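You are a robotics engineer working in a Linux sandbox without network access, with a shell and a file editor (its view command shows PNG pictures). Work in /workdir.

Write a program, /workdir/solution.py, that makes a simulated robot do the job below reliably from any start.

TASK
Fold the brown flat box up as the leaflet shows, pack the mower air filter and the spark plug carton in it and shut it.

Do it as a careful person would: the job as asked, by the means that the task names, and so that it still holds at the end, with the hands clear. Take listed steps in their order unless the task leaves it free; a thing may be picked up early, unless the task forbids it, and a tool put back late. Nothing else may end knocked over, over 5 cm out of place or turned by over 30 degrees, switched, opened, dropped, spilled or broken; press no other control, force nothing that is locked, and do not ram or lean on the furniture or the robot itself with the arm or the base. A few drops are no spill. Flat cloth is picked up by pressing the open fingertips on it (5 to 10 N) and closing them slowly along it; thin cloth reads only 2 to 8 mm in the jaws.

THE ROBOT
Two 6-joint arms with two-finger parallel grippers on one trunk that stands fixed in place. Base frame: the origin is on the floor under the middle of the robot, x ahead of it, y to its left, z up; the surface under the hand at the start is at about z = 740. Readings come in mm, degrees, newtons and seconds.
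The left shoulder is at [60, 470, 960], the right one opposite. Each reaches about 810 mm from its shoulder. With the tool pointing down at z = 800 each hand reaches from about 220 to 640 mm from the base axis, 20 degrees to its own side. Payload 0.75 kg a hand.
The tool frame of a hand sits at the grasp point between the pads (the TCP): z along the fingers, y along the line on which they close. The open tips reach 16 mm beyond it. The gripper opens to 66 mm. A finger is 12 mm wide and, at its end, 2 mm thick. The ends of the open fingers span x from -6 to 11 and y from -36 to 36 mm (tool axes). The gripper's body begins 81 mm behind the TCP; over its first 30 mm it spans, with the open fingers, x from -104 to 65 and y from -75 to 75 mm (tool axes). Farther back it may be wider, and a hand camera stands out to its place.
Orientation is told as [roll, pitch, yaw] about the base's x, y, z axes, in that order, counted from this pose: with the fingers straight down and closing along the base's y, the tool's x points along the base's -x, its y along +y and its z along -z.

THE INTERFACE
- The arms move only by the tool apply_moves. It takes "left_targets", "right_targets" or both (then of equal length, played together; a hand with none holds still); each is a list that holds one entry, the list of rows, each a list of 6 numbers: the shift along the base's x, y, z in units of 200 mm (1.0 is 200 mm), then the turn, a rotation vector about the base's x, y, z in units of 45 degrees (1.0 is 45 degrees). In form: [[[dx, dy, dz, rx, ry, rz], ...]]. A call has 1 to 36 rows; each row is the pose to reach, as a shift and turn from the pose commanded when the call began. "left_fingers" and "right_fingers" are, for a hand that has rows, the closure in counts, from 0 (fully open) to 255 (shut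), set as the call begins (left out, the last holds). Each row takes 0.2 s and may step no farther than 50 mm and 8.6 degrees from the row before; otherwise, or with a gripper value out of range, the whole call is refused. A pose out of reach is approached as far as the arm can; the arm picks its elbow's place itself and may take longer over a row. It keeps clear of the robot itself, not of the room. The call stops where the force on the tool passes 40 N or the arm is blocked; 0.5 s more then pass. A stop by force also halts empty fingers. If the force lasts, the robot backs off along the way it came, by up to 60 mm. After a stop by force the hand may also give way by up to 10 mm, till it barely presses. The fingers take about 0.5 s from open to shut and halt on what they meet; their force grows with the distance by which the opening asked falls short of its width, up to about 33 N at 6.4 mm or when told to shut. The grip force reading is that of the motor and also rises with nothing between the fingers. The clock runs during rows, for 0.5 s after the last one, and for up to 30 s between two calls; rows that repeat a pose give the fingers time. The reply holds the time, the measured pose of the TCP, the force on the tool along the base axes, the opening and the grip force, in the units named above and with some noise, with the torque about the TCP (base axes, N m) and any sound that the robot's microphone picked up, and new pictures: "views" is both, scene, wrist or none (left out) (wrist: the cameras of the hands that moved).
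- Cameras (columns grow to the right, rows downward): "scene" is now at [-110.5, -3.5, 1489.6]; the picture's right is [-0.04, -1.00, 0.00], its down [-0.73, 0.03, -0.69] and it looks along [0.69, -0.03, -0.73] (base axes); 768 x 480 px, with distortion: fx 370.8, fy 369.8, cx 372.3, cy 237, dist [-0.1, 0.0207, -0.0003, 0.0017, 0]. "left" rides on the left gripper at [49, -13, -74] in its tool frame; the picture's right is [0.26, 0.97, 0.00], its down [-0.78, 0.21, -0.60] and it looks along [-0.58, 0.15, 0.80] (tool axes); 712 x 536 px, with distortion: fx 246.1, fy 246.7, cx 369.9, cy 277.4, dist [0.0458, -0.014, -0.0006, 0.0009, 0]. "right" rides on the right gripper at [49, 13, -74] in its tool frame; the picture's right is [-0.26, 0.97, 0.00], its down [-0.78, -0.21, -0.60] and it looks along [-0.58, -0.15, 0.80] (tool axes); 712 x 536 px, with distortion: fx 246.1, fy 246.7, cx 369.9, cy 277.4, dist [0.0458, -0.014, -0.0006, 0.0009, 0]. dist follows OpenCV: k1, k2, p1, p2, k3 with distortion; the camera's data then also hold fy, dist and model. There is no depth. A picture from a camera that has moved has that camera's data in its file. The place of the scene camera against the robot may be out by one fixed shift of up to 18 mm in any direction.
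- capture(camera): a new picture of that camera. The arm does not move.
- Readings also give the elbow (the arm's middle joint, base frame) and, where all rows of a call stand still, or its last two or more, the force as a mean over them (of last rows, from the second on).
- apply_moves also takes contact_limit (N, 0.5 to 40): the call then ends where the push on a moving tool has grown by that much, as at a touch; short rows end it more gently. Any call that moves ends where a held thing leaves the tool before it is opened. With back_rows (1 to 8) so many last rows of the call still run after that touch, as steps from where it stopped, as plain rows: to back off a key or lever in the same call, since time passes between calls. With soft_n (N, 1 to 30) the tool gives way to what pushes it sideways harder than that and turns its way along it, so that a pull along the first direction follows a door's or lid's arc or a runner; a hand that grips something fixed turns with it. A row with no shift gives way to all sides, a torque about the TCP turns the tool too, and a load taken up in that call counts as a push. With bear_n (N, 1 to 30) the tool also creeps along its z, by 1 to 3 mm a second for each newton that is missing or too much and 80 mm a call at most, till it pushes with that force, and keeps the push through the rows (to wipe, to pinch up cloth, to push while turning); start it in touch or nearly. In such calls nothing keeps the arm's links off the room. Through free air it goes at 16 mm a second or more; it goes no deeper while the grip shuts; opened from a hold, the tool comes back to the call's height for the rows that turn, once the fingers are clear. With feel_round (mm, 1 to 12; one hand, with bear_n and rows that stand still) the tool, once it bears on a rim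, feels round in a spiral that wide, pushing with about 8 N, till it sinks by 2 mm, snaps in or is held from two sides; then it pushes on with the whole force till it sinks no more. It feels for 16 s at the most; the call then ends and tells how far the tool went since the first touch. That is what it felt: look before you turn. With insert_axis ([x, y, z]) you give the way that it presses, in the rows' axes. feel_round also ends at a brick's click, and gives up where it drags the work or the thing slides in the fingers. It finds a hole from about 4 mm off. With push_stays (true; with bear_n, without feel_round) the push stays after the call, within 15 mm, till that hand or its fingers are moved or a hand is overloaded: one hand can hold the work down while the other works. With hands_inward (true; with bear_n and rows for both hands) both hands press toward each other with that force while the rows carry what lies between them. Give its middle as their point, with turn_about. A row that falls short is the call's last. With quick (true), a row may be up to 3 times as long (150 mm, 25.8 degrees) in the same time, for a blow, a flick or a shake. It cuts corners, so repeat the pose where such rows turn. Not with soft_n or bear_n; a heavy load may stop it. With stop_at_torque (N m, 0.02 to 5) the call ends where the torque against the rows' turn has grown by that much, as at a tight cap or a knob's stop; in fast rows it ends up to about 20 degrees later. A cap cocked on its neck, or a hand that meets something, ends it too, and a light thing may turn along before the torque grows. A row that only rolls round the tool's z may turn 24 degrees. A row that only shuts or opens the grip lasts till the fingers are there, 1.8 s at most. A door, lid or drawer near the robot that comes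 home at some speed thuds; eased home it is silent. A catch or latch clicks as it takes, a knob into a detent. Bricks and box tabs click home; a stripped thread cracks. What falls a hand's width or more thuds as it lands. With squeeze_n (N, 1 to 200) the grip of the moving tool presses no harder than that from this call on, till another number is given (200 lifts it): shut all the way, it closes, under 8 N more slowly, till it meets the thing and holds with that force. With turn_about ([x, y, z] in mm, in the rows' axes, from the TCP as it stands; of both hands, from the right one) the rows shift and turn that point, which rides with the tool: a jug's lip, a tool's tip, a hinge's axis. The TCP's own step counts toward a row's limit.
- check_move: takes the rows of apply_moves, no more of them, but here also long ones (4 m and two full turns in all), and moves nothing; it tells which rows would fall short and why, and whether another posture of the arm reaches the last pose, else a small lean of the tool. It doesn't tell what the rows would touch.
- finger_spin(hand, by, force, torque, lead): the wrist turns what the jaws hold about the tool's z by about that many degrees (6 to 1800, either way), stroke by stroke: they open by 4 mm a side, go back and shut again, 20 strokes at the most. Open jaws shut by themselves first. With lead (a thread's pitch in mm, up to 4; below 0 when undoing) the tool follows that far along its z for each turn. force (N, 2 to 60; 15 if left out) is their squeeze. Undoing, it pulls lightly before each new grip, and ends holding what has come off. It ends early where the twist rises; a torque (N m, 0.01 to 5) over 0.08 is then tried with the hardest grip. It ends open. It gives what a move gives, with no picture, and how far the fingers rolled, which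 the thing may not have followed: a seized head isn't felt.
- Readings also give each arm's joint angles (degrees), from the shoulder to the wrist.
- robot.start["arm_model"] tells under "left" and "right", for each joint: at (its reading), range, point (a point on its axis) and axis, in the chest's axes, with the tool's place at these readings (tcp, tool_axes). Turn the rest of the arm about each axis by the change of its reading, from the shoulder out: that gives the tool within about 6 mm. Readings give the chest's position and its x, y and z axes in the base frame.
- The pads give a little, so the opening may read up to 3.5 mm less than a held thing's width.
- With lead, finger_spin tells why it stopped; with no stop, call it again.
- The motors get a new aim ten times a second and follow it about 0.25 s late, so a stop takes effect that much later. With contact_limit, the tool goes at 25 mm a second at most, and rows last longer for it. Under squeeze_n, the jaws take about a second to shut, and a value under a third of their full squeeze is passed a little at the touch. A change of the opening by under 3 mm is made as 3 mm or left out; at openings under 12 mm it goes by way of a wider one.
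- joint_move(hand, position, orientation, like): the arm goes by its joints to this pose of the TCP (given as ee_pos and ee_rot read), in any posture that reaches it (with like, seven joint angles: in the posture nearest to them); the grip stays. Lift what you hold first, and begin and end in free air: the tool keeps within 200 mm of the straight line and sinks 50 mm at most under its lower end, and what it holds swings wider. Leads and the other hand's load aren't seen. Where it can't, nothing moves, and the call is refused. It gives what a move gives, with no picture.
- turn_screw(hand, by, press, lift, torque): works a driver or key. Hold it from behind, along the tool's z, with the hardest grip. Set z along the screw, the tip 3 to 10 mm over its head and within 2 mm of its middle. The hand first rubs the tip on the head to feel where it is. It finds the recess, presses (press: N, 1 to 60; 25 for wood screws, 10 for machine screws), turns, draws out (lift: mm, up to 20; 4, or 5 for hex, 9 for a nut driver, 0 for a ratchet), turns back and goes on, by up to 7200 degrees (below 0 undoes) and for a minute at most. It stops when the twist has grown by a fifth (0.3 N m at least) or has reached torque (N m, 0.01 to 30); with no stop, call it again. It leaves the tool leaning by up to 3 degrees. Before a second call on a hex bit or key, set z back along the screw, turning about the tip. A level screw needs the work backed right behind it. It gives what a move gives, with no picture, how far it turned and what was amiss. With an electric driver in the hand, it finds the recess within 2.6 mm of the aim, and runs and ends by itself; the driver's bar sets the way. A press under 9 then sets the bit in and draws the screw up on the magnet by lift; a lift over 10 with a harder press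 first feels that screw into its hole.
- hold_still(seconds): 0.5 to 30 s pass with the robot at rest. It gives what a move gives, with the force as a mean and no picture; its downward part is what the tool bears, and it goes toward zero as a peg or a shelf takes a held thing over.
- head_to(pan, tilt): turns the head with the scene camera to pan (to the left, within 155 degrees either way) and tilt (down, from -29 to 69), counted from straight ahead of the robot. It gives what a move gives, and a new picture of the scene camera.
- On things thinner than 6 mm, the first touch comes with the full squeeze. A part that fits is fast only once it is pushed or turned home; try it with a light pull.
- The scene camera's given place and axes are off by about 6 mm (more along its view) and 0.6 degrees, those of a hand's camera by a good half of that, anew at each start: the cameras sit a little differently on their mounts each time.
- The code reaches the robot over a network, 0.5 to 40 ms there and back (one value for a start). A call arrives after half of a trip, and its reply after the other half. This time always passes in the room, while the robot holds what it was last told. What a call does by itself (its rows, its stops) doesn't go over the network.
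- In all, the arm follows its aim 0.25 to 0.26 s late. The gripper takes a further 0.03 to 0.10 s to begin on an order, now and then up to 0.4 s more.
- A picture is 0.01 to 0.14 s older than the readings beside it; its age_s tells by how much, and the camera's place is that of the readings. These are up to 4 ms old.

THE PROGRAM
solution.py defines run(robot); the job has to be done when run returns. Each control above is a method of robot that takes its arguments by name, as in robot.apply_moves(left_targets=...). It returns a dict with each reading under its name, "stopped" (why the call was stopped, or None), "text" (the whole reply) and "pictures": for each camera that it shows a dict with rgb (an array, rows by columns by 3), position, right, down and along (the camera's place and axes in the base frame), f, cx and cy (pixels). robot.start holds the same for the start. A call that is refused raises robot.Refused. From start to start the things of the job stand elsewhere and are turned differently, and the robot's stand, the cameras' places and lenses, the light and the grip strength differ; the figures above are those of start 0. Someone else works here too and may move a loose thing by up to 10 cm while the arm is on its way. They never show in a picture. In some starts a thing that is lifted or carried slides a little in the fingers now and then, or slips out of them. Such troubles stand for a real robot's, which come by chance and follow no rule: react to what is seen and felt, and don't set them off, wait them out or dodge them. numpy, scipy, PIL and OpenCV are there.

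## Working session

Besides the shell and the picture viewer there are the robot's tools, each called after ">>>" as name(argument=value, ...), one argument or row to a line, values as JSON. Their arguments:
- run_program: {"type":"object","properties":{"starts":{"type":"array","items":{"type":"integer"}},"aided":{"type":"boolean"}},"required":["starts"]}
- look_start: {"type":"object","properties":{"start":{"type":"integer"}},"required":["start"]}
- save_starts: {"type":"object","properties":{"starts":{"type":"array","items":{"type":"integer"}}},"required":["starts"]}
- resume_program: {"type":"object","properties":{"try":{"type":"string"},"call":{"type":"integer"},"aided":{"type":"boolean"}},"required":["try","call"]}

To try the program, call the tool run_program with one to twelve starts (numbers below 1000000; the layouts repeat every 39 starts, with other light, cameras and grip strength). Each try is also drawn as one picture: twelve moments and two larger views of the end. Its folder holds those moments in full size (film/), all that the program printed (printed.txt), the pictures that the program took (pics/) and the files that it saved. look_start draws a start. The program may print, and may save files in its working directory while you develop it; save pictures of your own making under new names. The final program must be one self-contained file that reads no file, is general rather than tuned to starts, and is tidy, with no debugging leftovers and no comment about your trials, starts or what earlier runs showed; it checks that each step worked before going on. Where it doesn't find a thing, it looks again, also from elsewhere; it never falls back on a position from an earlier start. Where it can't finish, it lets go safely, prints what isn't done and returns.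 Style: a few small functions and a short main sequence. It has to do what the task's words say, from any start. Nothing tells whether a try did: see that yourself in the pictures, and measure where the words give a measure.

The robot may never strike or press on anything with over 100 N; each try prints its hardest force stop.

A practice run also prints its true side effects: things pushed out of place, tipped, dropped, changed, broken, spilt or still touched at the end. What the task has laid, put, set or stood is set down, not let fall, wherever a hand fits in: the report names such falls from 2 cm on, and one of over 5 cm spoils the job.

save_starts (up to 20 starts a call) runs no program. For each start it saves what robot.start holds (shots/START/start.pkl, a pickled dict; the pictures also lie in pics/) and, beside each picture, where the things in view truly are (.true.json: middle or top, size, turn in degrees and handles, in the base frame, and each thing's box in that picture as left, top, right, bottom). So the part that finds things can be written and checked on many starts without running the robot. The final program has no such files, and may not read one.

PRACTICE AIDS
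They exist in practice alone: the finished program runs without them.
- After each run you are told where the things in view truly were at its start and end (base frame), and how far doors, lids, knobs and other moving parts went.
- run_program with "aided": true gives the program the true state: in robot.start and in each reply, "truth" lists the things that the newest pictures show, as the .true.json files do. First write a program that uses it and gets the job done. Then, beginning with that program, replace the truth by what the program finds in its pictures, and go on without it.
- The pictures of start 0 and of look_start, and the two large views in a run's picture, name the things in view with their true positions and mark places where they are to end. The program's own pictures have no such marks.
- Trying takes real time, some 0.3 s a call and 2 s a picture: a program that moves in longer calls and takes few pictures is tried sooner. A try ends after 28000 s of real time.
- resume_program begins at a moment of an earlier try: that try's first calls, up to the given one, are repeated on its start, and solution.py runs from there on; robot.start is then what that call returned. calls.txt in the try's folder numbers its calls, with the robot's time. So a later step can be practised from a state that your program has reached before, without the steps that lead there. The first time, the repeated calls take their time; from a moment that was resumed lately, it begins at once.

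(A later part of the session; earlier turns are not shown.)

```bash
cd /workdir && cat src/d_cal.py src/e_items.py
```

```text
# ---------------------------------------------------------------- finding the box and getting to know the arms

def survey_pose(rig, hand, lean, swing, roll):
    """A tool pose from which the hand's camera sees the flat box, leaning less where the wrist would be straight."""
    middle = apply(rig.belief.box(), [0, 20 + 50 * SIDE[hand], 0])
    heading = unit((middle - shoulder(hand)) * [1, 1, 0])
    across = np.cross(Z, heading)
    pointing = turn(heading, swing * SIDE[hand]) @ turn(across, -lean) @ -Z
    frame = tool_frame(pointing, turn(Z, roll * SIDE[hand]) @ across)
    sight = frame[:3, :3] @ unit([-0.25, 0, 1])
    place = middle - sight * 130 / -sight[2]
    place[0] = np.clip(place[0], 290 + 120 * pointing[0], 440)
    while (joints := inverse(hand, shifted(frame, place))) is None or joints[2] < 40:
        place = place + unit((shoulder(hand) - place) * [0.3, 1, 0]) * 10
    if lean > 0 and (joints[4] < 28 or abs(joints[3]) > 80):
        return survey_pose(rig, hand, lean - 5, swing, roll)
    return shifted(frame, place)


def calibrate(rig, hand):
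    """Learns an arm's zero errors and its camera's mount from pictures of the flat box."""
    shift = mount_shift(rig.view(hand))
    if shift is not None:
        rig.belief.expect(hand + ' mount', [*shift, 0, 0, 0], [0.7, 0.7, 1.0, 0.25, 0.25, 0.25])
    suited = 0
    for count, angles in enumerate(((10, 0, 20), (45, 25, -50), (20, -25, 70), (35, 0, 0), (0, 15, -20))):
        rig.swing(hand, survey_pose(rig, hand, *angles))
        views = [rig.view(hand)]
        rig.belief.update(views, (38, 24, 12, 6, 3, 3) if count < 3 else (12, 6, 3, 3))
        suited += rig.belief.suits(views)
    rig.park(hand)
    return suited >= 3


def survey(rig):
    """Finds the flat box and learns the arms' and cameras' errors from it. It must lie still all the while."""
    belief = rig.belief
    rig.park(*SIDE)
    for pan, tilt in ((3, 54), (3, 52), (15, 54), (-10, 48)):
        belief.forget()
        view = View('scene', rig.robot.head_to(pan=pan, tilt=tilt))
        place = search_box(view, view.pose, {})
        if place is None:
            continue
        belief.expect('box', place, [20, 20, 4])
        belief.update([view], (28, 18, 12, 7, 7))
        if all(calibrate(rig, hand) and belief.suits([rig.view('scene')]) for hand in SIDE):
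            for key in ('left joints', 'left mount', 'right joints', 'right mount'):
                belief.expect(key, belief[key], belief.SURE)
            return
    raise Trouble('the flat box is not found')


def refit(belief, views, choices):
    """Fits the box to pictures, choosing among the given angles for some creases; says whether the result suits."""
    belief.scan(views, choices, 3.5, 7)
    belief.scan(views, {name: belief[name] + np.arange(-5, 6, 2.5) for name in choices}, 1.5, 4)
    belief.update(views, (4, 3, 3))
    return belief.suits(views)


def watch(rig, hand=None, choices=None):
    """Follows the box with the scene camera and a hand's camera. If it is not where it was, searches the table."""
    belief, choices = rig.belief, choices or {}
    known = belief.x.copy(), belief.cov.copy()
    for attempt in range(3):
        views = [rig.view(camera) for camera in ('scene', hand) if camera]
        for search in (False, True):
            belief.x, belief.cov = (part.copy() for part in known)
            if search:
                place = search_box(views[0], belief.camera(views[0]), belief.folds())
                belief.expect('box', belief['box'] if place is None else place, [8, 8, 3])
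            if refit(belief, views, choices):
                return
        belief.x, belief.cov = (part.copy() for part in known)
        if hand:
            rig.move(hand, between(rig.arms[hand].goal(), home(hand), 0.4 + 0.6 * attempt))
    raise Trouble('the box is not found again')


# ---------------------------------------------------------------- the filter and the carton

Item = namedtuple('Item', 'name size hues squeeze slot')
ITEMS = (Item('air filter', (110, 52, 20), (0, 39), 10, (22, 5)),
         Item('spark plug carton', (88, 22, 22), (44, 70), 8, (-38, 5)))
WAITING_PLACES = [on_table(x, -285, 90) for x in (305, 395, 485)]


def item_corners(item, place):
    length, width, height = item.size
    return apply(place, list(itertools.product((-length / 2, length / 2), (-width / 2, width / 2), (0, height))))


def item_patch(view, camera, item):
    """The pixels of the largest patch of an item's colour on the table, and their base x, y; None if there is none."""
    hue, saturation, value = cv2.cvtColor(view.rgb, cv2.COLOR_RGB2HSV).transpose(2, 0, 1)
    stronger_than_card = saturation * value > np.interp(hue, [20, 26, 40, 47], [65, 120, 120, 95])
    pixels = np.argwhere((hue >= item.hues[0]) & (hue <= item.hues[1]) & stronger_than_card)[:, ::-1]
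    places = view.places(camera, pixels, TABLE + 15)
    near = (np.abs(places - [480, -40]) < [270, 380]).all(1)
    if near.sum() < 15:
        return None
    pixels, places = pixels[near], places[near]
    cells, plan = ((places - [210, -420]) / 3).astype(int).T, np.zeros((181, 254), np.uint8)
    plan[tuple(cells)] = 1
    labels = cv2.connectedComponents(cv2.dilate(plan, np.ones((7, 7), np.uint8)))[1]
    chosen = labels[tuple(cells)] == np.bincount(labels[plan > 0]).argmax()
    return pixels[chosen], places[chosen]


def fit_item(view, camera, item):
    """The pose at which an item's silhouette covers its colour and none of the table; None if it is not seen."""
    patch = item_patch(view, camera, item)
    if patch is None:
        return None
    coloured = cv2.fillConvexPoly(np.zeros(view.rgb.shape[:2], np.uint8), cv2.convexHull(patch[0].astype(np.int32)), 1)
    size = np.ptp(patch[0], axis=0).max()
    step, rim = max(1, size // 70), np.ones((size // 2 + 9,) * 2, np.uint8)
    rows, columns = np.array(np.nonzero(cv2.dilate(coloured, rim)[::step, ::step])) * step
    rgb = view.rgb[rows, columns]
    evidence = np.where(coloured[rows, columns], 1.0, -0.05 * is_card(rgb) - is_table(rgb))

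    def cover(place):
        corners = view.pixels(camera, item_corners(item, on_table(*place)))
        hull = cv2.convexHull(corners.astype(np.float32))[:, 0]
        outward = unit((np.roll(hull, -1, 0) - hull)[:, ::-1] * [1, -1])
        beyond = (np.c_[columns, rows] @ outward.T - (hull * outward).sum(1)).max(1)
        return np.clip(0.5 - beyond / (2 * step), 0, 1) @ evidence * step ** 2, cv2.contourArea(hull)

    middle, _, angle = cv2.minAreaRect(patch[1].astype(np.float32))
    fits = [minimize(lambda x: -cover(x)[0], start, method='Nelder-Mead',
                     options=dict(initial_simplex=start + np.eye(4, 3, -1) * 8, xatol=0.2, fatol=1))
            for start in np.array([[*middle, angle + extra] for extra in (0, 45, 90, 135)])]
    place = min(fits, key=lambda fit: fit.fun).x
    score, area = cover(place)
    return on_table(*place) if score > 0.15 * area else None


def find_item(rig, item):
    """An item's pose from the scene camera, or else from the right hand's camera at several places."""
    rig.park(*SIDE)
    for spot in (None, (400, -250), (470, -120), (320, -100)):
        if spot:
            rig.swing('right', pose(TOOL_DOWN, [*spot, TABLE + 220]), fingers=66)
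        view = rig.view('right' if spot else 'scene')
        place = fit_item(view, rig.belief.camera(view), item)
        if place is not None:
            return place
    raise Trouble(f'the {item.name} is not found')


def item_grips(rig, place, target):
    """The ways to take an item across its middle and set it down at the target, the easiest first.
    Each is a pair of tool poses; the hand leans along the item where that lengthens its reach."""
    grips = []
    for lean, end, flip in itertools.product((20, 10, 30), (1, -1), (1, -1)):
        grip = placed(tool_frame([sind(lean), 0, -cosd(lean)], flip * Y), PAD, [3, 0, 6])
        pair = place @ pose(turn(Z, 90 - 90 * end)) @ grip, target @ grip
        if rig.right.reaches(*pair, *(shifted(tool, Z * 90) for tool in pair)):
            rolls = [rig.right.reading(tool)[5] for tool in pair]
            grips.append((abs(lean - 20) * 8 + np.abs(rolls).max() + np.ptp(rolls), pair))
    return [pair for _, pair in sorted(grips, key=lambda grip: grip[0])]


def drag_nearer(rig, item, place):
    """Presses the shut fingers lightly on an item that lies too far off to be gripped, and drags it toward the arm."""
    def on_top(point):
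        away = (point - shoulder('right')) * [1, 1, 0]
        lean = np.clip((np.linalg.norm(away) - 530) / 3.2, 15, 50)
        return placed(tool_frame(unit(away) * sind(lean) - Z * cosd(lean), np.cross(Z, away)), PAD, point)

    top = apply(place, Z * item.size[2])
    way = np.array([420, -230, top[2]]) - top
    rig.bear('right', on_top(top), PAD, 7, 0)
    rig.move('right', on_top(top + way * 130 / max(np.linalg.norm(way), 130)), speed=10, press=7)
    rig.lift_off('right', 90)


def pick(rig, item, place, target):
    """Takes an item, after a closer look from above. Returns the tool's pose for setting it down, or None."""
    for _ in range(3):
        grips = item_grips(rig, place, target)
        if not grips:
            return drag_nearer(rig, item, place)
        above = shifted(grips[0][0], Z * 90)
        if gap(rig.right.goal(), above)[0] < 25 and gap(rig.right.goal(), above)[1] < 20:
            break
        rig.swing('right', above, fingers=min(item.size[1] + 22, 66))
        view = rig.view('right')
        place = fit_item(view, rig.belief.camera(view), item)
        if place is None:
            return None
    else:
        return None
    take, put = grips[0]
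    rig.move('right', shifted(take, Z * 28), settle=1.5)
    if rig.move('right', take, speed=8, settle=2.0):
        rig.move('right', take, fingers=0, squeeze_n=item.squeeze, free=False)
        rig.wait(1)
        rig.right.carrying = abs(rig.right.opening - item.size[1] + 1) < 5
    return put if rig.right.carrying else None


def carry(rig, item, place, target):
    """Carries an item to the target, as low as the way allows, and sets it down."""
    arm, put = rig.right, pick(rig, item, place, target)
    if put is not None:
        start, box = arm.goal(), rig.belief.box()
        boxed = [np.abs(apply(inv(box), tool[:3, 3])[:2]).max() < 130 for tool in (start, put)]
        way = [shifted(start, Z * (64 if boxed[0] else 34)), shifted(put, Z * (64 if boxed[1] else 34))]
        if boxed[1] and not boxed[0] and apply(inv(box), start[:3, 3])[1] < -200:
            way[1:1] = [shifted(put, Z * height - box[:3, 1] * 190) for height in (34, 64)]
        if rig.move('right', way[0], speed=12, free=False) and rig.swing('right', *way[1:], speed=18, settle=2.0):
            rig.move('right', put, speed=10, free=False)
            rig.move('right', put, press=2)
    arm.carrying = False
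    rig.move('right', arm.goal(), fingers=min(item.size[1] + 16, 66), free=False)
    rig.move('right', raised(arm.goal()), speed=18, free=False)


def bring(rig, item, choose_target, arrived):
    """Carries an item until it is seen to have arrived."""
    for attempt in itertools.count():
        place = find_item(rig, item)
        if arrived(item_corners(item, place)):
            return
        if attempt == 6:
            raise Trouble(f'the {item.name} cannot be moved')
        carry(rig, item, place, choose_target())


def clear_space(rig):
    """Moves the things that lie where the box is to be folded to the side."""
    def aside(corners):
        return (corners[:, 1] < np.interp(corners[:, 0], [430, 500, 560], [-150, -90, -20])).all()

    for item, other in zip(ITEMS, ITEMS[::-1]):
        def free_place():
            taken = item_corners(other, find_item(rig, other))[:, :2]
            return max(WAITING_PLACES, key=lambda place: np.linalg.norm(taken - place[:2, 3], axis=1).min())

        bring(rig, item, free_place, aside)


def pack(rig):
    """Lays both things in the tray, side by side and clear of where the flap and the wings go in."""
    def packed(corners):
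        return (np.abs(apply(inv(rig.belief.box()), corners)[:, :2] - [0, 7]) < [78, 69]).all()

    for item in ITEMS * 2:
        def slot():
            watch(rig)
            return rig.belief.box() @ pose(turn(Z, 90), [*item.slot, CARD])

        bring(rig, item, slot, packed)
```

```bash
cd /workdir && cat src/f_fold.py src/g_front.py
```

```text
# ---------------------------------------------------------------- sliding the box and creasing its panels

def leaning(hand, lean):
    """The tool's turn in the box's frame with the jaws across the box and the hand leaning toward its own arm."""
    return tool_frame([0, -SIDE[hand] * sind(lean), -cosd(lean)], SIDE[hand] * X)


def hold_down(rig, hand, point, lean, force):
    """Presses the shut fingers on a point of the box that lies flat on the table."""
    tool = rig.belief.box() @ placed(leaning(hand, lean), PAD, [*point, CARD])
    rig.bear(hand, tool, PAD, force, 0)
    rig.move(hand, tool, **bearing(force))


def face_grip(rig, name, point, pointing, flip):
    """The tool's pose for a grip on both faces of a panel; point and pointing are given in the flat box."""
    return rig.belief.panel(name) @ placed(tool_frame(pointing, flip * Z), PAD, [*point, CARD / 2])


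def take_wall(rig, hand, tool):
    """Grips a standing panel by its faces; says whether there is card between the fingers."""
    rig.swing(hand, raised(tool), shifted(tool, -tool[:3, 2] * 30), fingers=26)
    rig.move(hand, tool, settle=1.5)
    rig.move(hand, tool, fingers=0, squeeze_n=25, free=False)
    return 0.5 < rig.arms[hand].opening < 6


def leave_wall(rig, hand):
    arm = rig.arms[hand]
    rig.move(hand, arm.goal(), fingers=24, free=False)
    away = shifted(arm.goal(), -arm.goal()[:3, 2] * 45)
    rig.move(hand, away, raised(away))


def drag_box(rig, target):
    """Drags the flat box under the left fingertips. That does not turn it."""
    box = rig.belief.box()
    way = (target - box)[:3, 3]
    hold_down(rig, 'left', (np.clip(296 - apply(box, Y * 112)[0], 0, 50), 112), 15, 12)
    rig.move('left', shifted(rig.left.goal(), way), speed=10, **bearing(12))
    rig.belief.expect('box', rig.belief['box'] + way, [3, 3, 2])
    rig.lift_off('left')


def far_wall_grip(rig):
    return face_grip(rig, 'side+', (121, 15), [-cosd(15), -sind(15), 0], -1)


def steer_box(rig, target):
    """Takes the box by its far side wall and slides it, square to the robot."""
    box, tool = rig.belief.box(), far_wall_grip(rig)
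    if take_wall(rig, 'left', tool):
        rig.move('left', *[between(box, target, share) @ inv(box) @ tool for share in (0.25, 0.5, 0.75, 1)],
                 speed=12, settle=2.0)
        rig.belief.expect('box', [*target[:2, 3], 0], [3, 3, 2])
    leave_wall(rig, 'left')


def slide_box(rig, x, y):
    """Slides the box to a place. It is turned square as soon as it has a wall to be held by."""
    walled = rig.belief['side+'] > 55
    target = on_table(x, y, 0 if walled else rig.belief['box'][2])
    for attempt in itertools.count():
        distance, angle = gap(rig.belief.box(), target)
        if distance < (9 if walled else 18) + 2 * attempt and (angle < 3 + attempt or not walled):
            return
        if attempt == 5:
            raise Trouble('the box does not slide')
        (steer_box if walled else drag_box)(rig, target)
        rig.move('left', raised(rig.left.goal(), OVERVIEW))
        watch(rig, 'left')


def jaw_span(width, inset, lean, angle):
    """The opening at which leaning jaws, whose inner tip stands `inset` inside a crease, hold its panel at an angle."""
    reach = np.linspace(0, width, 50)
    x, z = inset + reach * cosd(angle) + CARD / 2 * sind(angle), reach * sind(angle) - CARD / 2 * (1 + cosd(angle))
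    touched = z * cosd(lean) - x * sind(lean) > -2
    return (x * cosd(lean) + z * sind(lean))[touched].max(initial=0)


def pinch(rig, name, along, width, over, place):
    """Raises a panel toward the angle `over`: the left hand's inner fingertip holds the card down inside the crease,
    the outer finger bears on the panel's edge, and the hand leans over and shuts. As the hand opens, it draws the
    box back toward its `place`."""
    arm, angle = rig.left, rig.belief[name]
    flat = angle < 5
    inset = min(60 - width, 12) if flat else min(0.92 * width, 57 - width * cosd(angle))
    lean, top = (-2.8, 18) if flat else (-1.0, np.interp(inset, [18, 34], [49, 35]))
    force, squeeze = (24, 16) if flat else (21 if inset < 30 else 25, 13)
    crease, flip = rig.belief.box() @ crease_frame(name, along), np.sign(crease_frame(name)[:2, 0].sum())
    drift = np.clip(place[:3, 3] - rig.belief.box()[:3, 3], -25, 25)

    def standing(lean, opening):
        arm.contact = tip(opening, -flip)
        return crease @ placed(tool_frame([sind(lean), 0, -cosd(lean)], flip * X), arm.contact, [-inset - 2, 0, CARD / 2])

    span = jaw_span(width, inset, lean, angle)
    rig.bear('left', standing(lean, min(span + 9, 66)), arm.contact, force, min(span + 9, 66))
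    rig.move('left', standing(lean, span), fingers=span - 6, squeeze_n=squeeze, speed=3, **bearing(force))
    last = jaw_span(width, inset, top, min(over, 124 if inset < 30 else 180)) - 2
    for _ in range(9):
        before, upright = arm.opening, lean < top
        lean = min(lean + (21 if flat else 12.5), top)
        opening = max(before - 10, last, jaw_span(width, inset, lean, 85 + lean) if upright else 0)
        rig.move('left', standing(lean, (before + opening) / 2), fingers=opening,
                 squeeze_n=squeeze if upright else 20, speed=8, **bearing(force))
        if lean == top and (arm.opening < last + 3 or angle < 18 or (arm.opening > before - 2 and not upright)):
            break
    rig.wait(12 if arm.opening < 0.5 * width else 3)
    rig.move('left', standing(lean, arm.opening), **bearing(7))
    for share in (0.33, 0.67, 1.0)[0 if arm.opening < 35 else 2 if flat else 1:]:
        opening = arm.opening + (66 - arm.opening) * share
        rig.move('left', shifted(standing(top + (15 - top) * share, opening), drift * share), fingers=opening,
                 speed=10, **bearing(7))
    rig.belief.expect('box', rig.belief['box'] + drift - crease[:3, 0] * 10, [3, 3, 1])
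    rig.lift_off('left', 20)
    upright = shifted(standing(0, 66), drift)
    rig.move('left', raised(upright), raised(shifted(upright, crease[:3, 0] * (inset - 60)), OVERVIEW))


def crease_up(rig, name, along, width, wanted):
    """Pinches a panel up, again and again, until it rests at about `wanted` degrees. The card springs back to 0.6 of
    the angle that it was held at."""
    place, over = rig.belief.box(), wanted / 0.6
    for attempt in itertools.count():
        angle = rig.belief[name]
        if angle >= wanted - 4:
            return
        if attempt == 10:
            raise Trouble(f'the {name} does not stay up')
        if gap(rig.belief.box(), place)[0] > 35 or gap(rig.belief.box(), place)[1] > 10:
            slide_box(rig, *place[:2, 3])
        pinch(rig, name, along, width, over, place)
        watch(rig, 'left', {name: np.arange(0, 116, 5)})
        over += 5 * (angle > 0.7 * wanted)


def fold_ear(rig, name):
    """Takes an ear from above and swings it far into the tray, so that it springs back to a right angle; a front
    ear to a little less, so that it will lie close against the front wall."""
    s, start = (1 if name[-1] == '+' else -1), rig.belief[name]
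    end, over = (1, 160) if name.startswith('back') else (-1, 147)
    crease = rig.belief.panel('side' + name[-1]) @ crease_frame(name)

    def arc(tool, first, last):
        angles = np.linspace(first, last, int(abs(last - first) / 10) + 2)
        return [about(crease[:3, 3], -crease[:3, 1], angle - start) @ tool for angle in angles]

    grips = [face_grip(rig, name, (s * 121, end * 110), -s * X, flip) for flip in (1, -1)]
    tool = min(grips, key=lambda tool: abs(inverse('left', arc(tool, start, over / 2)[-1])[5]))
    if take_wall(rig, 'left', tool):
        rig.move('left', *arc(tool, start, over), speed=10, free=False)
        rig.wait(15)
        rig.move('left', *arc(tool, over, 0.56 * over), speed=10, free=False)
        rig.belief.expect(name, 0.56 * over, 4)
    leave_wall(rig, 'left')
    watch(rig, 'left', {name: np.arange(-15, 116, 5)})


def fold_sides(rig):
    """The box is first brought into reach: not toward the leaflet behind it, and not so that the pinching hand
    would lean along its own forearm."""
    x, _, yaw = rig.belief['box']
    depth = apply(rig.belief.box(), EDGE_POINT)[:, 0].max() - x
    slide_box(rig, max(486 - depth, min(x, 345)), 200 + 3.3 * min(yaw, 0))
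    crease_up(rig, 'side+', 0, 49.2, 85)
    slide_box(rig, rig.left.nearest_x(200) + 118, 200)
    crease_up(rig, 'side-', 0, 49.2, 85)


def fold_ears(rig):
    slide_box(rig, rig.left.nearest_x(200) + 93, 200)
    for side, x in (('+', -50), ('-', 70)):
        hold_down(rig, 'right', (x, -168), 35, 10)
        for name in ('front ear' + side, 'back ear' + side) * 3:
            if rig.belief[name] < 66:
                fold_ear(rig, name)
        rig.lift_off('right')
    rig.park('right')
    if min(rig.belief[name] for name in CREASES if 'ear' in name) < 66:
        raise Trouble('an ear does not stay in')


def crease_lid(rig):
    """Raises the wings to a right angle and the flap less far, so that it will wedge behind the front wall."""
    slide_box(rig, 330, 85)
    crease_up(rig, 'wing+', 221, 41.3, 89)
    slide_box(rig, rig.left.nearest_x(290) + 114, 70)
    crease_up(rig, 'wing-', 221, 41.3, 89)
    crease_up(rig, 'flap', 0, 40.8, 63)


# ---------------------------------------------------------------- rolling the front wall over the ears

def from_front(rig, point, local=PAD, lean=45.0):
    """The right tool's pose, leaning out over the front wall, with one of its points at a point of the box's frame."""
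    return rig.belief.box() @ placed(tool_frame([0, sind(lean), -cosd(lean)], Y), local, point)


def on_inner_wall(front, roll, inset):
    """A point on the inner wall's outer face, `inset` from its edge, at these angles of the front wall and of the
    two creases above it together."""
    rim = np.clip(roll - 13, roll / 2, 93)
    return on_card('inner', -184.7 + inset, front=front, rim=rim, inner=roll - rim)


def watch_front(rig, choices=None):
    rig.swing('right', from_front(rig, [0, -170, 150], lean=20))
    watch(rig, 'right', choices)


def raise_front(rig):
    """The left hand tips the box up by its far wall, so that the right hand's lower finger gets under the inner
    wall's edge. With the box pressed down again, that finger lifts the front wall."""
    def at(angle, radius=88.0):
        return from_front(rig, [60, -81.5 - radius * cosd(angle), 3 + radius * sind(angle)], PAD - Y * 12, 50)

    grip, rig.left.contact = far_wall_grip(rig), PAD
    if take_wall(rig, 'left', grip):
        rig.swing('right', raised(at(0, 120)), at(0, 120), fingers=24, settle=1.5)
        rig.move('left', shifted(grip, Z * 18), speed=8, free=False)
        rig.move('right', at(0), speed=6, free=False)
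        rig.move('left', grip, speed=8, press=18)
        rig.move('right', *map(at, range(10, 95, 12)), speed=8, free=False)
        rig.wait(10)
        rig.move('right', at(75), at(55), at(45, 130), speed=15, free=False)
        rig.move('left', grip, free=False)
    leave_wall(rig, 'left')
    watch_front(rig, {'front': np.arange(0, 71, 5)})


def straddle(rig, front, roll, inset, press=0.0):
    """Backs the front wall with the right hand's lower finger while the upper one bears on the inner wall.
    Returns how far the hand stays above that pose."""
    upper, lower = on_inner_wall(front, roll, inset), on_card('front', -115, front=front) - Y
    _, across, up = upper - lower
    lean = max(np.degrees(np.arctan2(up, across)), 0)
    opening = across / cosd(lean)
    rig.right.contact = tip(opening, 1)
    tool = from_front(rig, upper, PAD + Y * opening / 2, lean)
    rig.move('right', tool, fingers=opening, squeeze_n=200, speed=7, free=False, press=press)
    return (rig.right.tool() - tool)[2, 3]


def push_over(rig, wide=53.0):
    """Pushes the front wall upright and the inner wall over the ears. The first push creases the rim, but drives the
    ears in; they are let spring back against the front wall before the inner wall is pressed past them."""
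    def at(point, lean=55):
        return from_front(rig, point, PAD + Y * wide / 2, lean)

    rig.move('right', at([0, -185, 110]), at([0, -185, 50]), fingers=wide, speed=18, settle=2.0)
    rig.move('right', *[at(on_inner_wall(front, 40, 17), 52 + front / 7) for front in (25, 40, 55, 70, 86)],
             speed=8, free=False)
    for roll, press in ((60, 6), (85, 10)):
        straddle(rig, 86, roll, 17, press)
    for front in (88, 85, 90, 87):
        for angle in (76, front):
            straddle(rig, angle, 46, 12)
        for roll, inset, press in ((78, 26, 10), (100, 38, 24), (104, 16, 12), (125, 12, 12)):
            above = straddle(rig, front, roll, inset, press)
            if press > 20:
                rig.wait(6)
        if above < 8:
            break
        straddle(rig, front - 5, 90, 15, 5)
    rig.lift_off('left')
    rig.move('left', raised(rig.left.goal()))
    rig.park('left')
    for roll, inset in ((138, 5), (152, 5)):
        straddle(rig, 90, roll, inset, 9)


def seat_inner_wall(rig):
    """Squeezes the roll, rocks it until the tabs have slid along the bottom, and presses them into their slots."""
    arm, box = rig.right, rig.belief.box()
    arm.contact, middle = PAD, [0, -78, 13]
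    rig.move('right', from_front(rig, middle, lean=0), fingers=0, speed=6, press=3)
    for lean in (8, -3) * 6:
        if arm.opening < 9.5:
            break
        rig.move('right', from_front(rig, middle, lean=lean), speed=6, press=5)
    rig.move('right', from_front(rig, middle, lean=0), speed=6, press=5)
    rig.move('right', arm.goal(), **bearing(25))
    rig.wait(2)
    rig.move('right', arm.goal(), free=False)
    arm.restart()
    rig.move('right', arm.goal(), fingers=50, free=False)
    rig.move('right', shifted(arm.goal(), Z * 50), speed=12, free=False)
    rig.move('right', raised(from_front(rig, middle, lean=15), OVERVIEW))


def roll_front(rig):
    rig.clicks = 0
    for _ in range(6):
        slide_box(rig, 310, 95)
        if rig.belief['front'] < 35:
            raise_front(rig)
            continue
        hold_down(rig, 'left', (0, 35), 45, 20)
        watch_front(rig)
        push_over(rig)
        seat_inner_wall(rig)
        if rig.clicks >= 2:
            for name, angle in (('front', 89), ('rim', 84), ('inner', 94), ('front ear+', 90), ('front ear-', 90)):
                rig.belief.expect(name, angle, 1.5)
            watch(rig, 'right', {name: (84, 89) for name in ('side+', 'side-')})
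            return rig.park('right')
        watch_front(rig, {'front': (45, 55, 70, 88), 'rim': (30, 55, 80), 'inner': (0, 30, 60, 90)})
        rig.park('right')
    raise Trouble("the inner wall's tabs do not click home")
```

```bash
cd /workdir && cat src/h_lid.py src/i_main.py dev/wrap.py
```

```text
# ---------------------------------------------------------------- raising and shutting the lid

def from_behind(rig, point, local=PAD):
    """The left tool's pose, leaning out over the lid, with one of its points at a point of the box's frame."""
    return rig.belief.box() @ placed(tool_frame([0, -sind(45), -cosd(45)], Y), local, point)


def lid_pusher(rig, back, lid=0.0, inset=34.0):
    """The left tool's pose that bears on the lid's outer face, `inset` from the lid's end."""
    return from_behind(rig, on_card('lid', 283.5 - inset, back=back, lid=lid), PAD - Y)


def push_upright(rig):
    """The left fingers go under the lid and push the back wall upright."""
    below, lid = rig.belief['back'] - 15, rig.belief['lid']
    start = lid_pusher(rig, below, lid)
    behind = shifted(start, rig.belief.box()[:3, 1] * 55)
    rig.move('left', raised(rig.left.goal(), OVERVIEW), raised(behind, OVERVIEW), behind, fingers=6, settle=2)
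    rig.move('left', start, fingers=0)
    rig.move('left', *[lid_pusher(rig, back, lid) for back in np.linspace(below, 91, 9)],
             lid_pusher(rig, 91, max(lid, 12)), speed=14, free=False)


def lift_lid(rig):
    """While the right hand holds the tray, the left takes the flap and pulls lid and back wall up together. That
    makes the back wall's crease the softer one, and the lid can then be pushed upright."""
    box = rig.belief.box()

    def lifted(back, pull):
        frames = panel_frames({'back': back, 'flap': rig.belief['flap']})
        grip = placed(tool_frame(-Y, -Z), PAD, [0, 299, CARD / 2])
        return shifted(box @ frames['flap'] @ grip, (box @ frames['lid'])[:3, 1] * pull)

    if take_wall(rig, 'right', face_grip(rig, 'side-', (-121, -25), [cosd(35), sind(35), 0], -1)):
        held = take_wall(rig, 'left', lifted(rig.belief['back'], 0))
        if held:
            rig.move('left', *[lifted(back, 2) for back in np.linspace(rig.belief['back'], 68, 7)], speed=14, free=False)
            rig.move('left', *[lifted(back, 0) for back in np.linspace(68, 22, 4)], speed=18, free=False)
            rig.belief.expect('back', 22, 3)
        leave_wall(rig, 'left')
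        if held:
            push_upright(rig)
            rig.wait(4)
            rig.move('left', *[lid_pusher(rig, back) for back in (75, 60, 45, 30)],
                     shifted(lid_pusher(rig, 30), box[:3, 1] * 55), speed=20, free=False)
            rig.move('left', raised(rig.left.goal(), TABLE + 240))
    leave_wall(rig, 'right')
    rig.park('left')
    rig.belief.expect('lid', 0, 3)
    watch(rig, 'right', {'back': np.arange(0, 70, 3)})
    rig.park('right')


def raise_lid(rig):
    slide_box(rig, rig.right.nearest_x(0) + 97, 38)
    for _ in range(3):
        lift_lid(rig)
        if rig.belief['back'] > 28:
            return
    raise Trouble('the lid does not stay up')


def tip_lid(rig):
    """While the right hand presses on the front wall, the left tips the lid over the tray and keeps it there."""
    rig.bear('right', from_front(rig, [0, -77.5, 53], lean=50), PAD, 22, 0)
    push_upright(rig)
    rig.move('left', *[lid_pusher(rig, 90, lid, 45) for lid in np.linspace(max(rig.belief['lid'], 20), 58, 5)],
             speed=14, free=False)
    rig.move('right', rig.right.goal(), free=False)
    rig.move('right', from_front(rig, [0, -80, 68], lean=50), from_front(rig, [0, -140, 90], lean=50),
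             from_front(rig, [0, -165, 140]), speed=14, free=False)
    rig.belief.expect('box', rig.belief['box'] - [0, 12, 0], [3, 6, 1])
    for name, angle in (('back', 90), ('lid', 54), ('rim', 89), ('inner', 90)):
        rig.belief.expect(name, angle, 1.5)
    watch(rig, 'right', {'lid': np.arange(42, 68, 3), 'flap': np.arange(50, 85, 8)})


def tuck_flap(rig, wide=42.0):
    """The right hand's lower finger bends the flap under and drives it down behind the front wall, while the left
    backs the tray. Then its upper finger presses the lid home."""
    left, right, box = rig.left, rig.right, rig.belief.box()

    def on_flap(lid, flap):
        return from_front(rig, on_card('flap', 307.5, back=88, lid=lid, flap=flap), PAD - Y * wide / 2)

    def off(tool, y, z):
        return shifted(tool, box[:3, :3] @ [0, y, z])

    touch, backstop = on_flap(rig.belief['lid'], rig.belief['flap']), from_behind(rig, [0, 86, 34])
    rig.move('right', off(touch, -38, 31), off(touch, -8, 16), fingers=wide, settle=1.5)
    rig.move('right', touch, on_flap(63, rig.belief['flap'] + 3), speed=5, free=False)
    rig.move('left', off(left.goal(), 25, 25), off(backstop, 25, 50), off(backstop, 12, 0), settle=1.5)
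    rig.move('left', backstop, speed=4, free=False)
    extra = np.zeros(3)
    for lid, flap in ((63, 80), (64, 96), (66, 111), (69, 114), (73, 114), (77, 112), (80, 106)):
        rig.move('right', shifted(on_flap(lid, flap), extra), speed=5, free=False)
        yielded = box[:3, 1] * ((left.tool() - backstop)[:3, 3] @ box[:3, 1])
        extra += 0.8 * ((on_flap(lid, flap) - right.tool())[:3, 3] + yielded)
    edge = [on_card('lid', 255.5, back=88, lid=lid) for lid in (80, 82, 87, 92)]
    down, right.contact = Z * extra + yielded, tip(66, 1)
    rig.move('right', shifted(from_front(rig, edge[0], tip(wide, 1), 30), down), speed=6, free=False)
    rig.move('right', shifted(from_front(rig, edge[1], right.contact, 18), down), fingers=66, speed=6, free=False)
    rig.move('right', *[from_front(rig, point, right.contact, 18) for point in edge[2:]], speed=6, press=7)
    rig.move('left', off(left.goal(), 40, 50), off(left.goal(), 120, 140), free=False)
    rig.move('right', off(right.goal(), 0, 45), off(right.goal(), -100, 100), speed=10, free=False)


def shut_lid(rig):
    for _ in range(3):
        watch(rig, choices={'back': rig.belief['back'] + np.arange(-9, 10, 3)})
        tip_lid(rig)
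        tuck_flap(rig)
        rig.park(*SIDE)
        rig.wait(5)
        for name, angle in (('back', 88), ('lid', 93), ('flap', 86)):
            rig.belief.expect(name, angle, 2)
        watch(rig, choices={'back': np.arange(40, 92, 8), 'lid': np.arange(21, 95, 8)})
        if rig.belief['back'] + rig.belief['lid'] > 174:
            return
        rig.belief.expect('flap', 66, 5)
    raise Trouble('the lid does not stay shut')


# ---------------------------------------------------------------- the job

STEPS = (survey, clear_space, fold_sides, fold_ears, roll_front, crease_lid, raise_lid, pack, shut_lid)


def let_go(rig):
    """Sets down what is carried, opens both hands and takes them clear."""
    for hand, arm in rig.arms.items():
        try:
            arm.restart()
            if arm.carrying:
                rig.move(hand, shifted(arm.goal(), Z * (TABLE + 9 - apply(arm.goal(), PAD)[2])), speed=8, contact_limit=8)
            rig.move(hand, arm.goal(), fingers=50, free=False)
            rig.move(hand, raised(arm.goal(), OVERVIEW), speed=14, free=False)
            rig.park(hand)
        except (Trouble, rig.robot.Refused) as trouble:
            print(f'The {hand} hand may not be clear: {trouble}.')


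def run(robot):
    rig = Rig(robot)
    for count, step in enumerate(STEPS):
        try:
            step(rig)
        except (Trouble, robot.Refused) as trouble:
            print(f'Stopped: {trouble}. Not done:', ', '.join(left.__name__.replace('_', ' ') for left in STEPS[count:]))
            return let_go(rig)
    print('The box is folded, packed and shut.')


# ======================= DEV WRAPPER (not part of the final program)
import pickle,traceback,time
np.set_printoptions(precision=1,suppress=True,linewidth=220)
LOG=[];SEEN={};BEL={};TXT=open('log.txt','w');RIG=[]
def note(*a):
    print(*a,file=TXT); TXT.flush()
TN={'right side':'side+','left side':'side-','front wall':'front','wall top':'rim','inner wall':'inner','back wall':'back','lid':'lid','lid flap':'flap',
 'right front ear':'front ear+','left front ear':'front ear-','right back ear':'back ear+','left back ear':'back ear-','right lid wing':'wing+','left lid wing':'wing-'}
def tfolds(o): return {TN[t['name'][15:]]:t['now'] for t in o.get('truth') or [] if t['name'][15:] in TN}
def tru(o,force=False):
    f=tfolds(o);out=[]
    for t in o.get('truth') or []:
        k={'brown flat box':'B','mower air filter':'F','spark plug carton':'C'}.get(t['name'])
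        if k:
            s=f"{k}{[round(v) for v in t['centre']]}{t['yaw']:.0f}"+(f"t{t['tilt']}" if t['tilt'] else '')
            if s!=SEEN.get(k) or (force and k=='B'): out.append(s);SEEN[k]=s
    return ' '.join(out+[f'{k}={f[k]:.1f}' for k in CREASES if k in f and abs(f[k]-SEEN.get(k,0))>0.5 and not SEEN.update({k:f[k]})])
def told(rig,hand,done):
    arm=rig.arms[hand];C=rig.belief.box();T=inv(C)@arm.tool();G=inv(C)@arm.goal()
    tips=apply(T,[PAD-Y*arm.opening/2,PAD+Y*arm.opening/2]).round()
    note(' ',hand[0],*(tips if arm.opening>1 else tips[:1]),'e',(T-G)[:3,3].round(),'P',round(arm.press),'F',(np.array(rig.reply[hand+'_contact_force'])@C[:3,:3]).round(),'w',arm.opening,*(['g',round(g)] if (g:=rig.reply[hand+'_grasp_force'])>3 and arm.opening>.5 else []),'t',round(rig.reply['clock']),tru(rig.reply))
def patch(owner,name,after):
    f=getattr(owner,name) if owner else globals()[name]
    def g(*a,**k):
        r=f(*a,**k);after(r,*a,**k);return r
    setattr(owner,name,g) if owner else globals().update({name:g})
patch(Rig,'move',lambda r,rig,hand,*a,**k:told(rig,hand,r))
def _take(r,rig,reply):
    if reply.get('stopped'): note('STOP',reply['stopped'][:150])
    if 'out of reach' in reply['text']: note('STOP reach',[l for l in reply['text'].splitlines() if 'out of reach' in l])
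    if reply.get('heard'): note('HEARD',reply['heard'])
patch(Rig,'take',_take)
def keep(views,belief,**extra):
    ids=[]
    for v in views:
        old=[i for i,e in enumerate(LOG) if e['id'] is v.reply]
        e=dict(id=v.reply,camera=v.name,after=(belief.x.copy(),belief.cov.copy()),**extra)
        if old: e['before']=LOG[old[0]].get('before');LOG[old[0]]=e
        else: LOG.append(e)
        ids.append(old[0] if old else len(LOG)-1)
    return ids
_refit=refit
def refit(belief,views,choices):
    before=(belief.x.copy(),belief.cov.copy());t0=time.process_time()
    r=_refit(belief,views,choices);sc=[support(v,belief.edges(v,belief.x)) for v in views]
    note('LOOK',keep(views,belief,before=before,choices=choices),'ok' if r else 'BAD',*[f'{(s>.4).sum()}/{(s<0).sum()}' for s in sc],belief['box'],' '.join(f'{k}={v:.0f}' for k,v in belief.folds().items() if (k in choices or abs(v-BEL.get(k,0))>1.5) and not BEL.update({k:v})),'| TRUE',tru(views[0].reply,True),tru(views[-1].reply),
        *[f'!!{k}={a:.0f}' for k,a in {**tfolds(views[0].reply),**tfolds(views[-1].reply)}.items() if abs(a-belief[k])>6],f'cpu {time.process_time()-t0:.1f}')
    return r
def _fit(r,view,camera,item):
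    note('ITEM',keep([view],RIG[0].belief,item=item.name,place=r),view.name,item.name,None if r is None else (r[:2,3],round(np.degrees(np.arctan2(r[1,0],r[0,0])))),'| TRUE',*[(t['centre'],t['yaw']) for t in view.reply.get('truth') or [] if t['name'].endswith(item.name)])
patch(None,'fit_item',_fit)
patch(None,'calibrate',lambda r,rig,hand:note('CAL',hand,r,rig.belief[hand+' joints'],rig.belief[hand+' mount'],rig.belief['box'],tru(rig.reply,True)))
def peek(rig,camera='scene',tag=''):
    v=rig.view(camera);note('PEEK',keep([v],rig.belief),tag,tru(v.reply))
def save_state(rig,name):
    d=dict(clock=rig.reply['clock'],x=rig.belief.x,cov=rig.belief.cov,arms={h:{k:v for k,v in a.__dict__.items() if k!='belief'} for h,a in rig.arms.items()})
    pickle.dump(d,open(f'state_{rig.robot.n+rig.robot.base}.pkl','wb'));note('STATE before',name,'call',rig.robot.n+rig.robot.base,'clock',rig.reply['clock'],'real',round(time.time()-T0))
def load_state(rig,run,call):
    import glob
    d=pickle.load(open(glob.glob(f'/workdir/runs/{run}*/state_{call}.pkl')[0],'rb'));rig.robot.base=call
    rig.belief.x,rig.belief.cov=d['x'],d['cov']
    for h,a in rig.arms.items(): a.__dict__.update(d['arms'][h])
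def auto(rig):
    import glob
    best=min(((sum(np.abs(d['arms'][h]['joints']-a.joints).sum() for h,a in rig.arms.items()),-int(f.split('state_')[1][:-4]) if abs(d.get('clock',1e9)-rig.reply['clock'])<.2 else 0,f) for f in sorted(glob.glob('/workdir/runs/*/state_*.pkl')) if f.split('/')[3]>='057' and 'x' in (d:=pickle.load(open(f,'rb')))))
    note('RESUME',best);load_state(rig,best[2].split('/')[3],int(best[2].split('state_')[1][:-4]))
def marked(name):
    f=globals()[name]
    def g(rig,*a,**k):
        save_state(rig,name+' '+' '.join(str(getattr(x,'name',x)) for x in a if isinstance(x,(str,int,float,Item))));return f(rig,*a,**k)
    g.__name__=name;globals()[name]=g
for _n in 'slide_box pinch fold_ear raise_front push_over seat_inner_wall lift_lid carry tip_lid tuck_flap'.split()+[s.__name__ for s in STEPS]: marked(_n)
STEPS=[globals()[s.__name__] for s in STEPS]
class Counted:
    def __init__(s,r): s.r=r;s.n=s.base=0;s.start=r.start;s.Refused=r.Refused
    def __getattr__(s,k):
        f=getattr(s.r,k)
        def g(*a,**kw):
            s.n+=1;return f(*a,**kw)
        return g
def dump():
    out=[]
    for e in LOG:
        o=dict(e['id']);p=dict(o['pictures'][e['camera']]);p['rgb']=cv2.imencode('.png',np.ascontiguousarray(p['rgb']))[1];o['pictures']={e['camera']:p}
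        out.append({**e,'id':None,'reply':o})
    pickle.dump(out,open('log.pkl','wb'))
def steps(rig,first,last=None):
    for step in STEPS[STEPS.index(first):None if last is None else STEPS.index(last)+1]: step(rig)
def run(robot):
    global T0;T0=time.time()
    rig=Rig(Counted(robot));RIG[:]=[rig]
    try: main(rig);note('DONE');print('done')
    except Exception as e:
        note(traceback.format_exc());print('FAILED',repr(e)[:200])
    save_state(rig,'end');peek(rig);dump()
```

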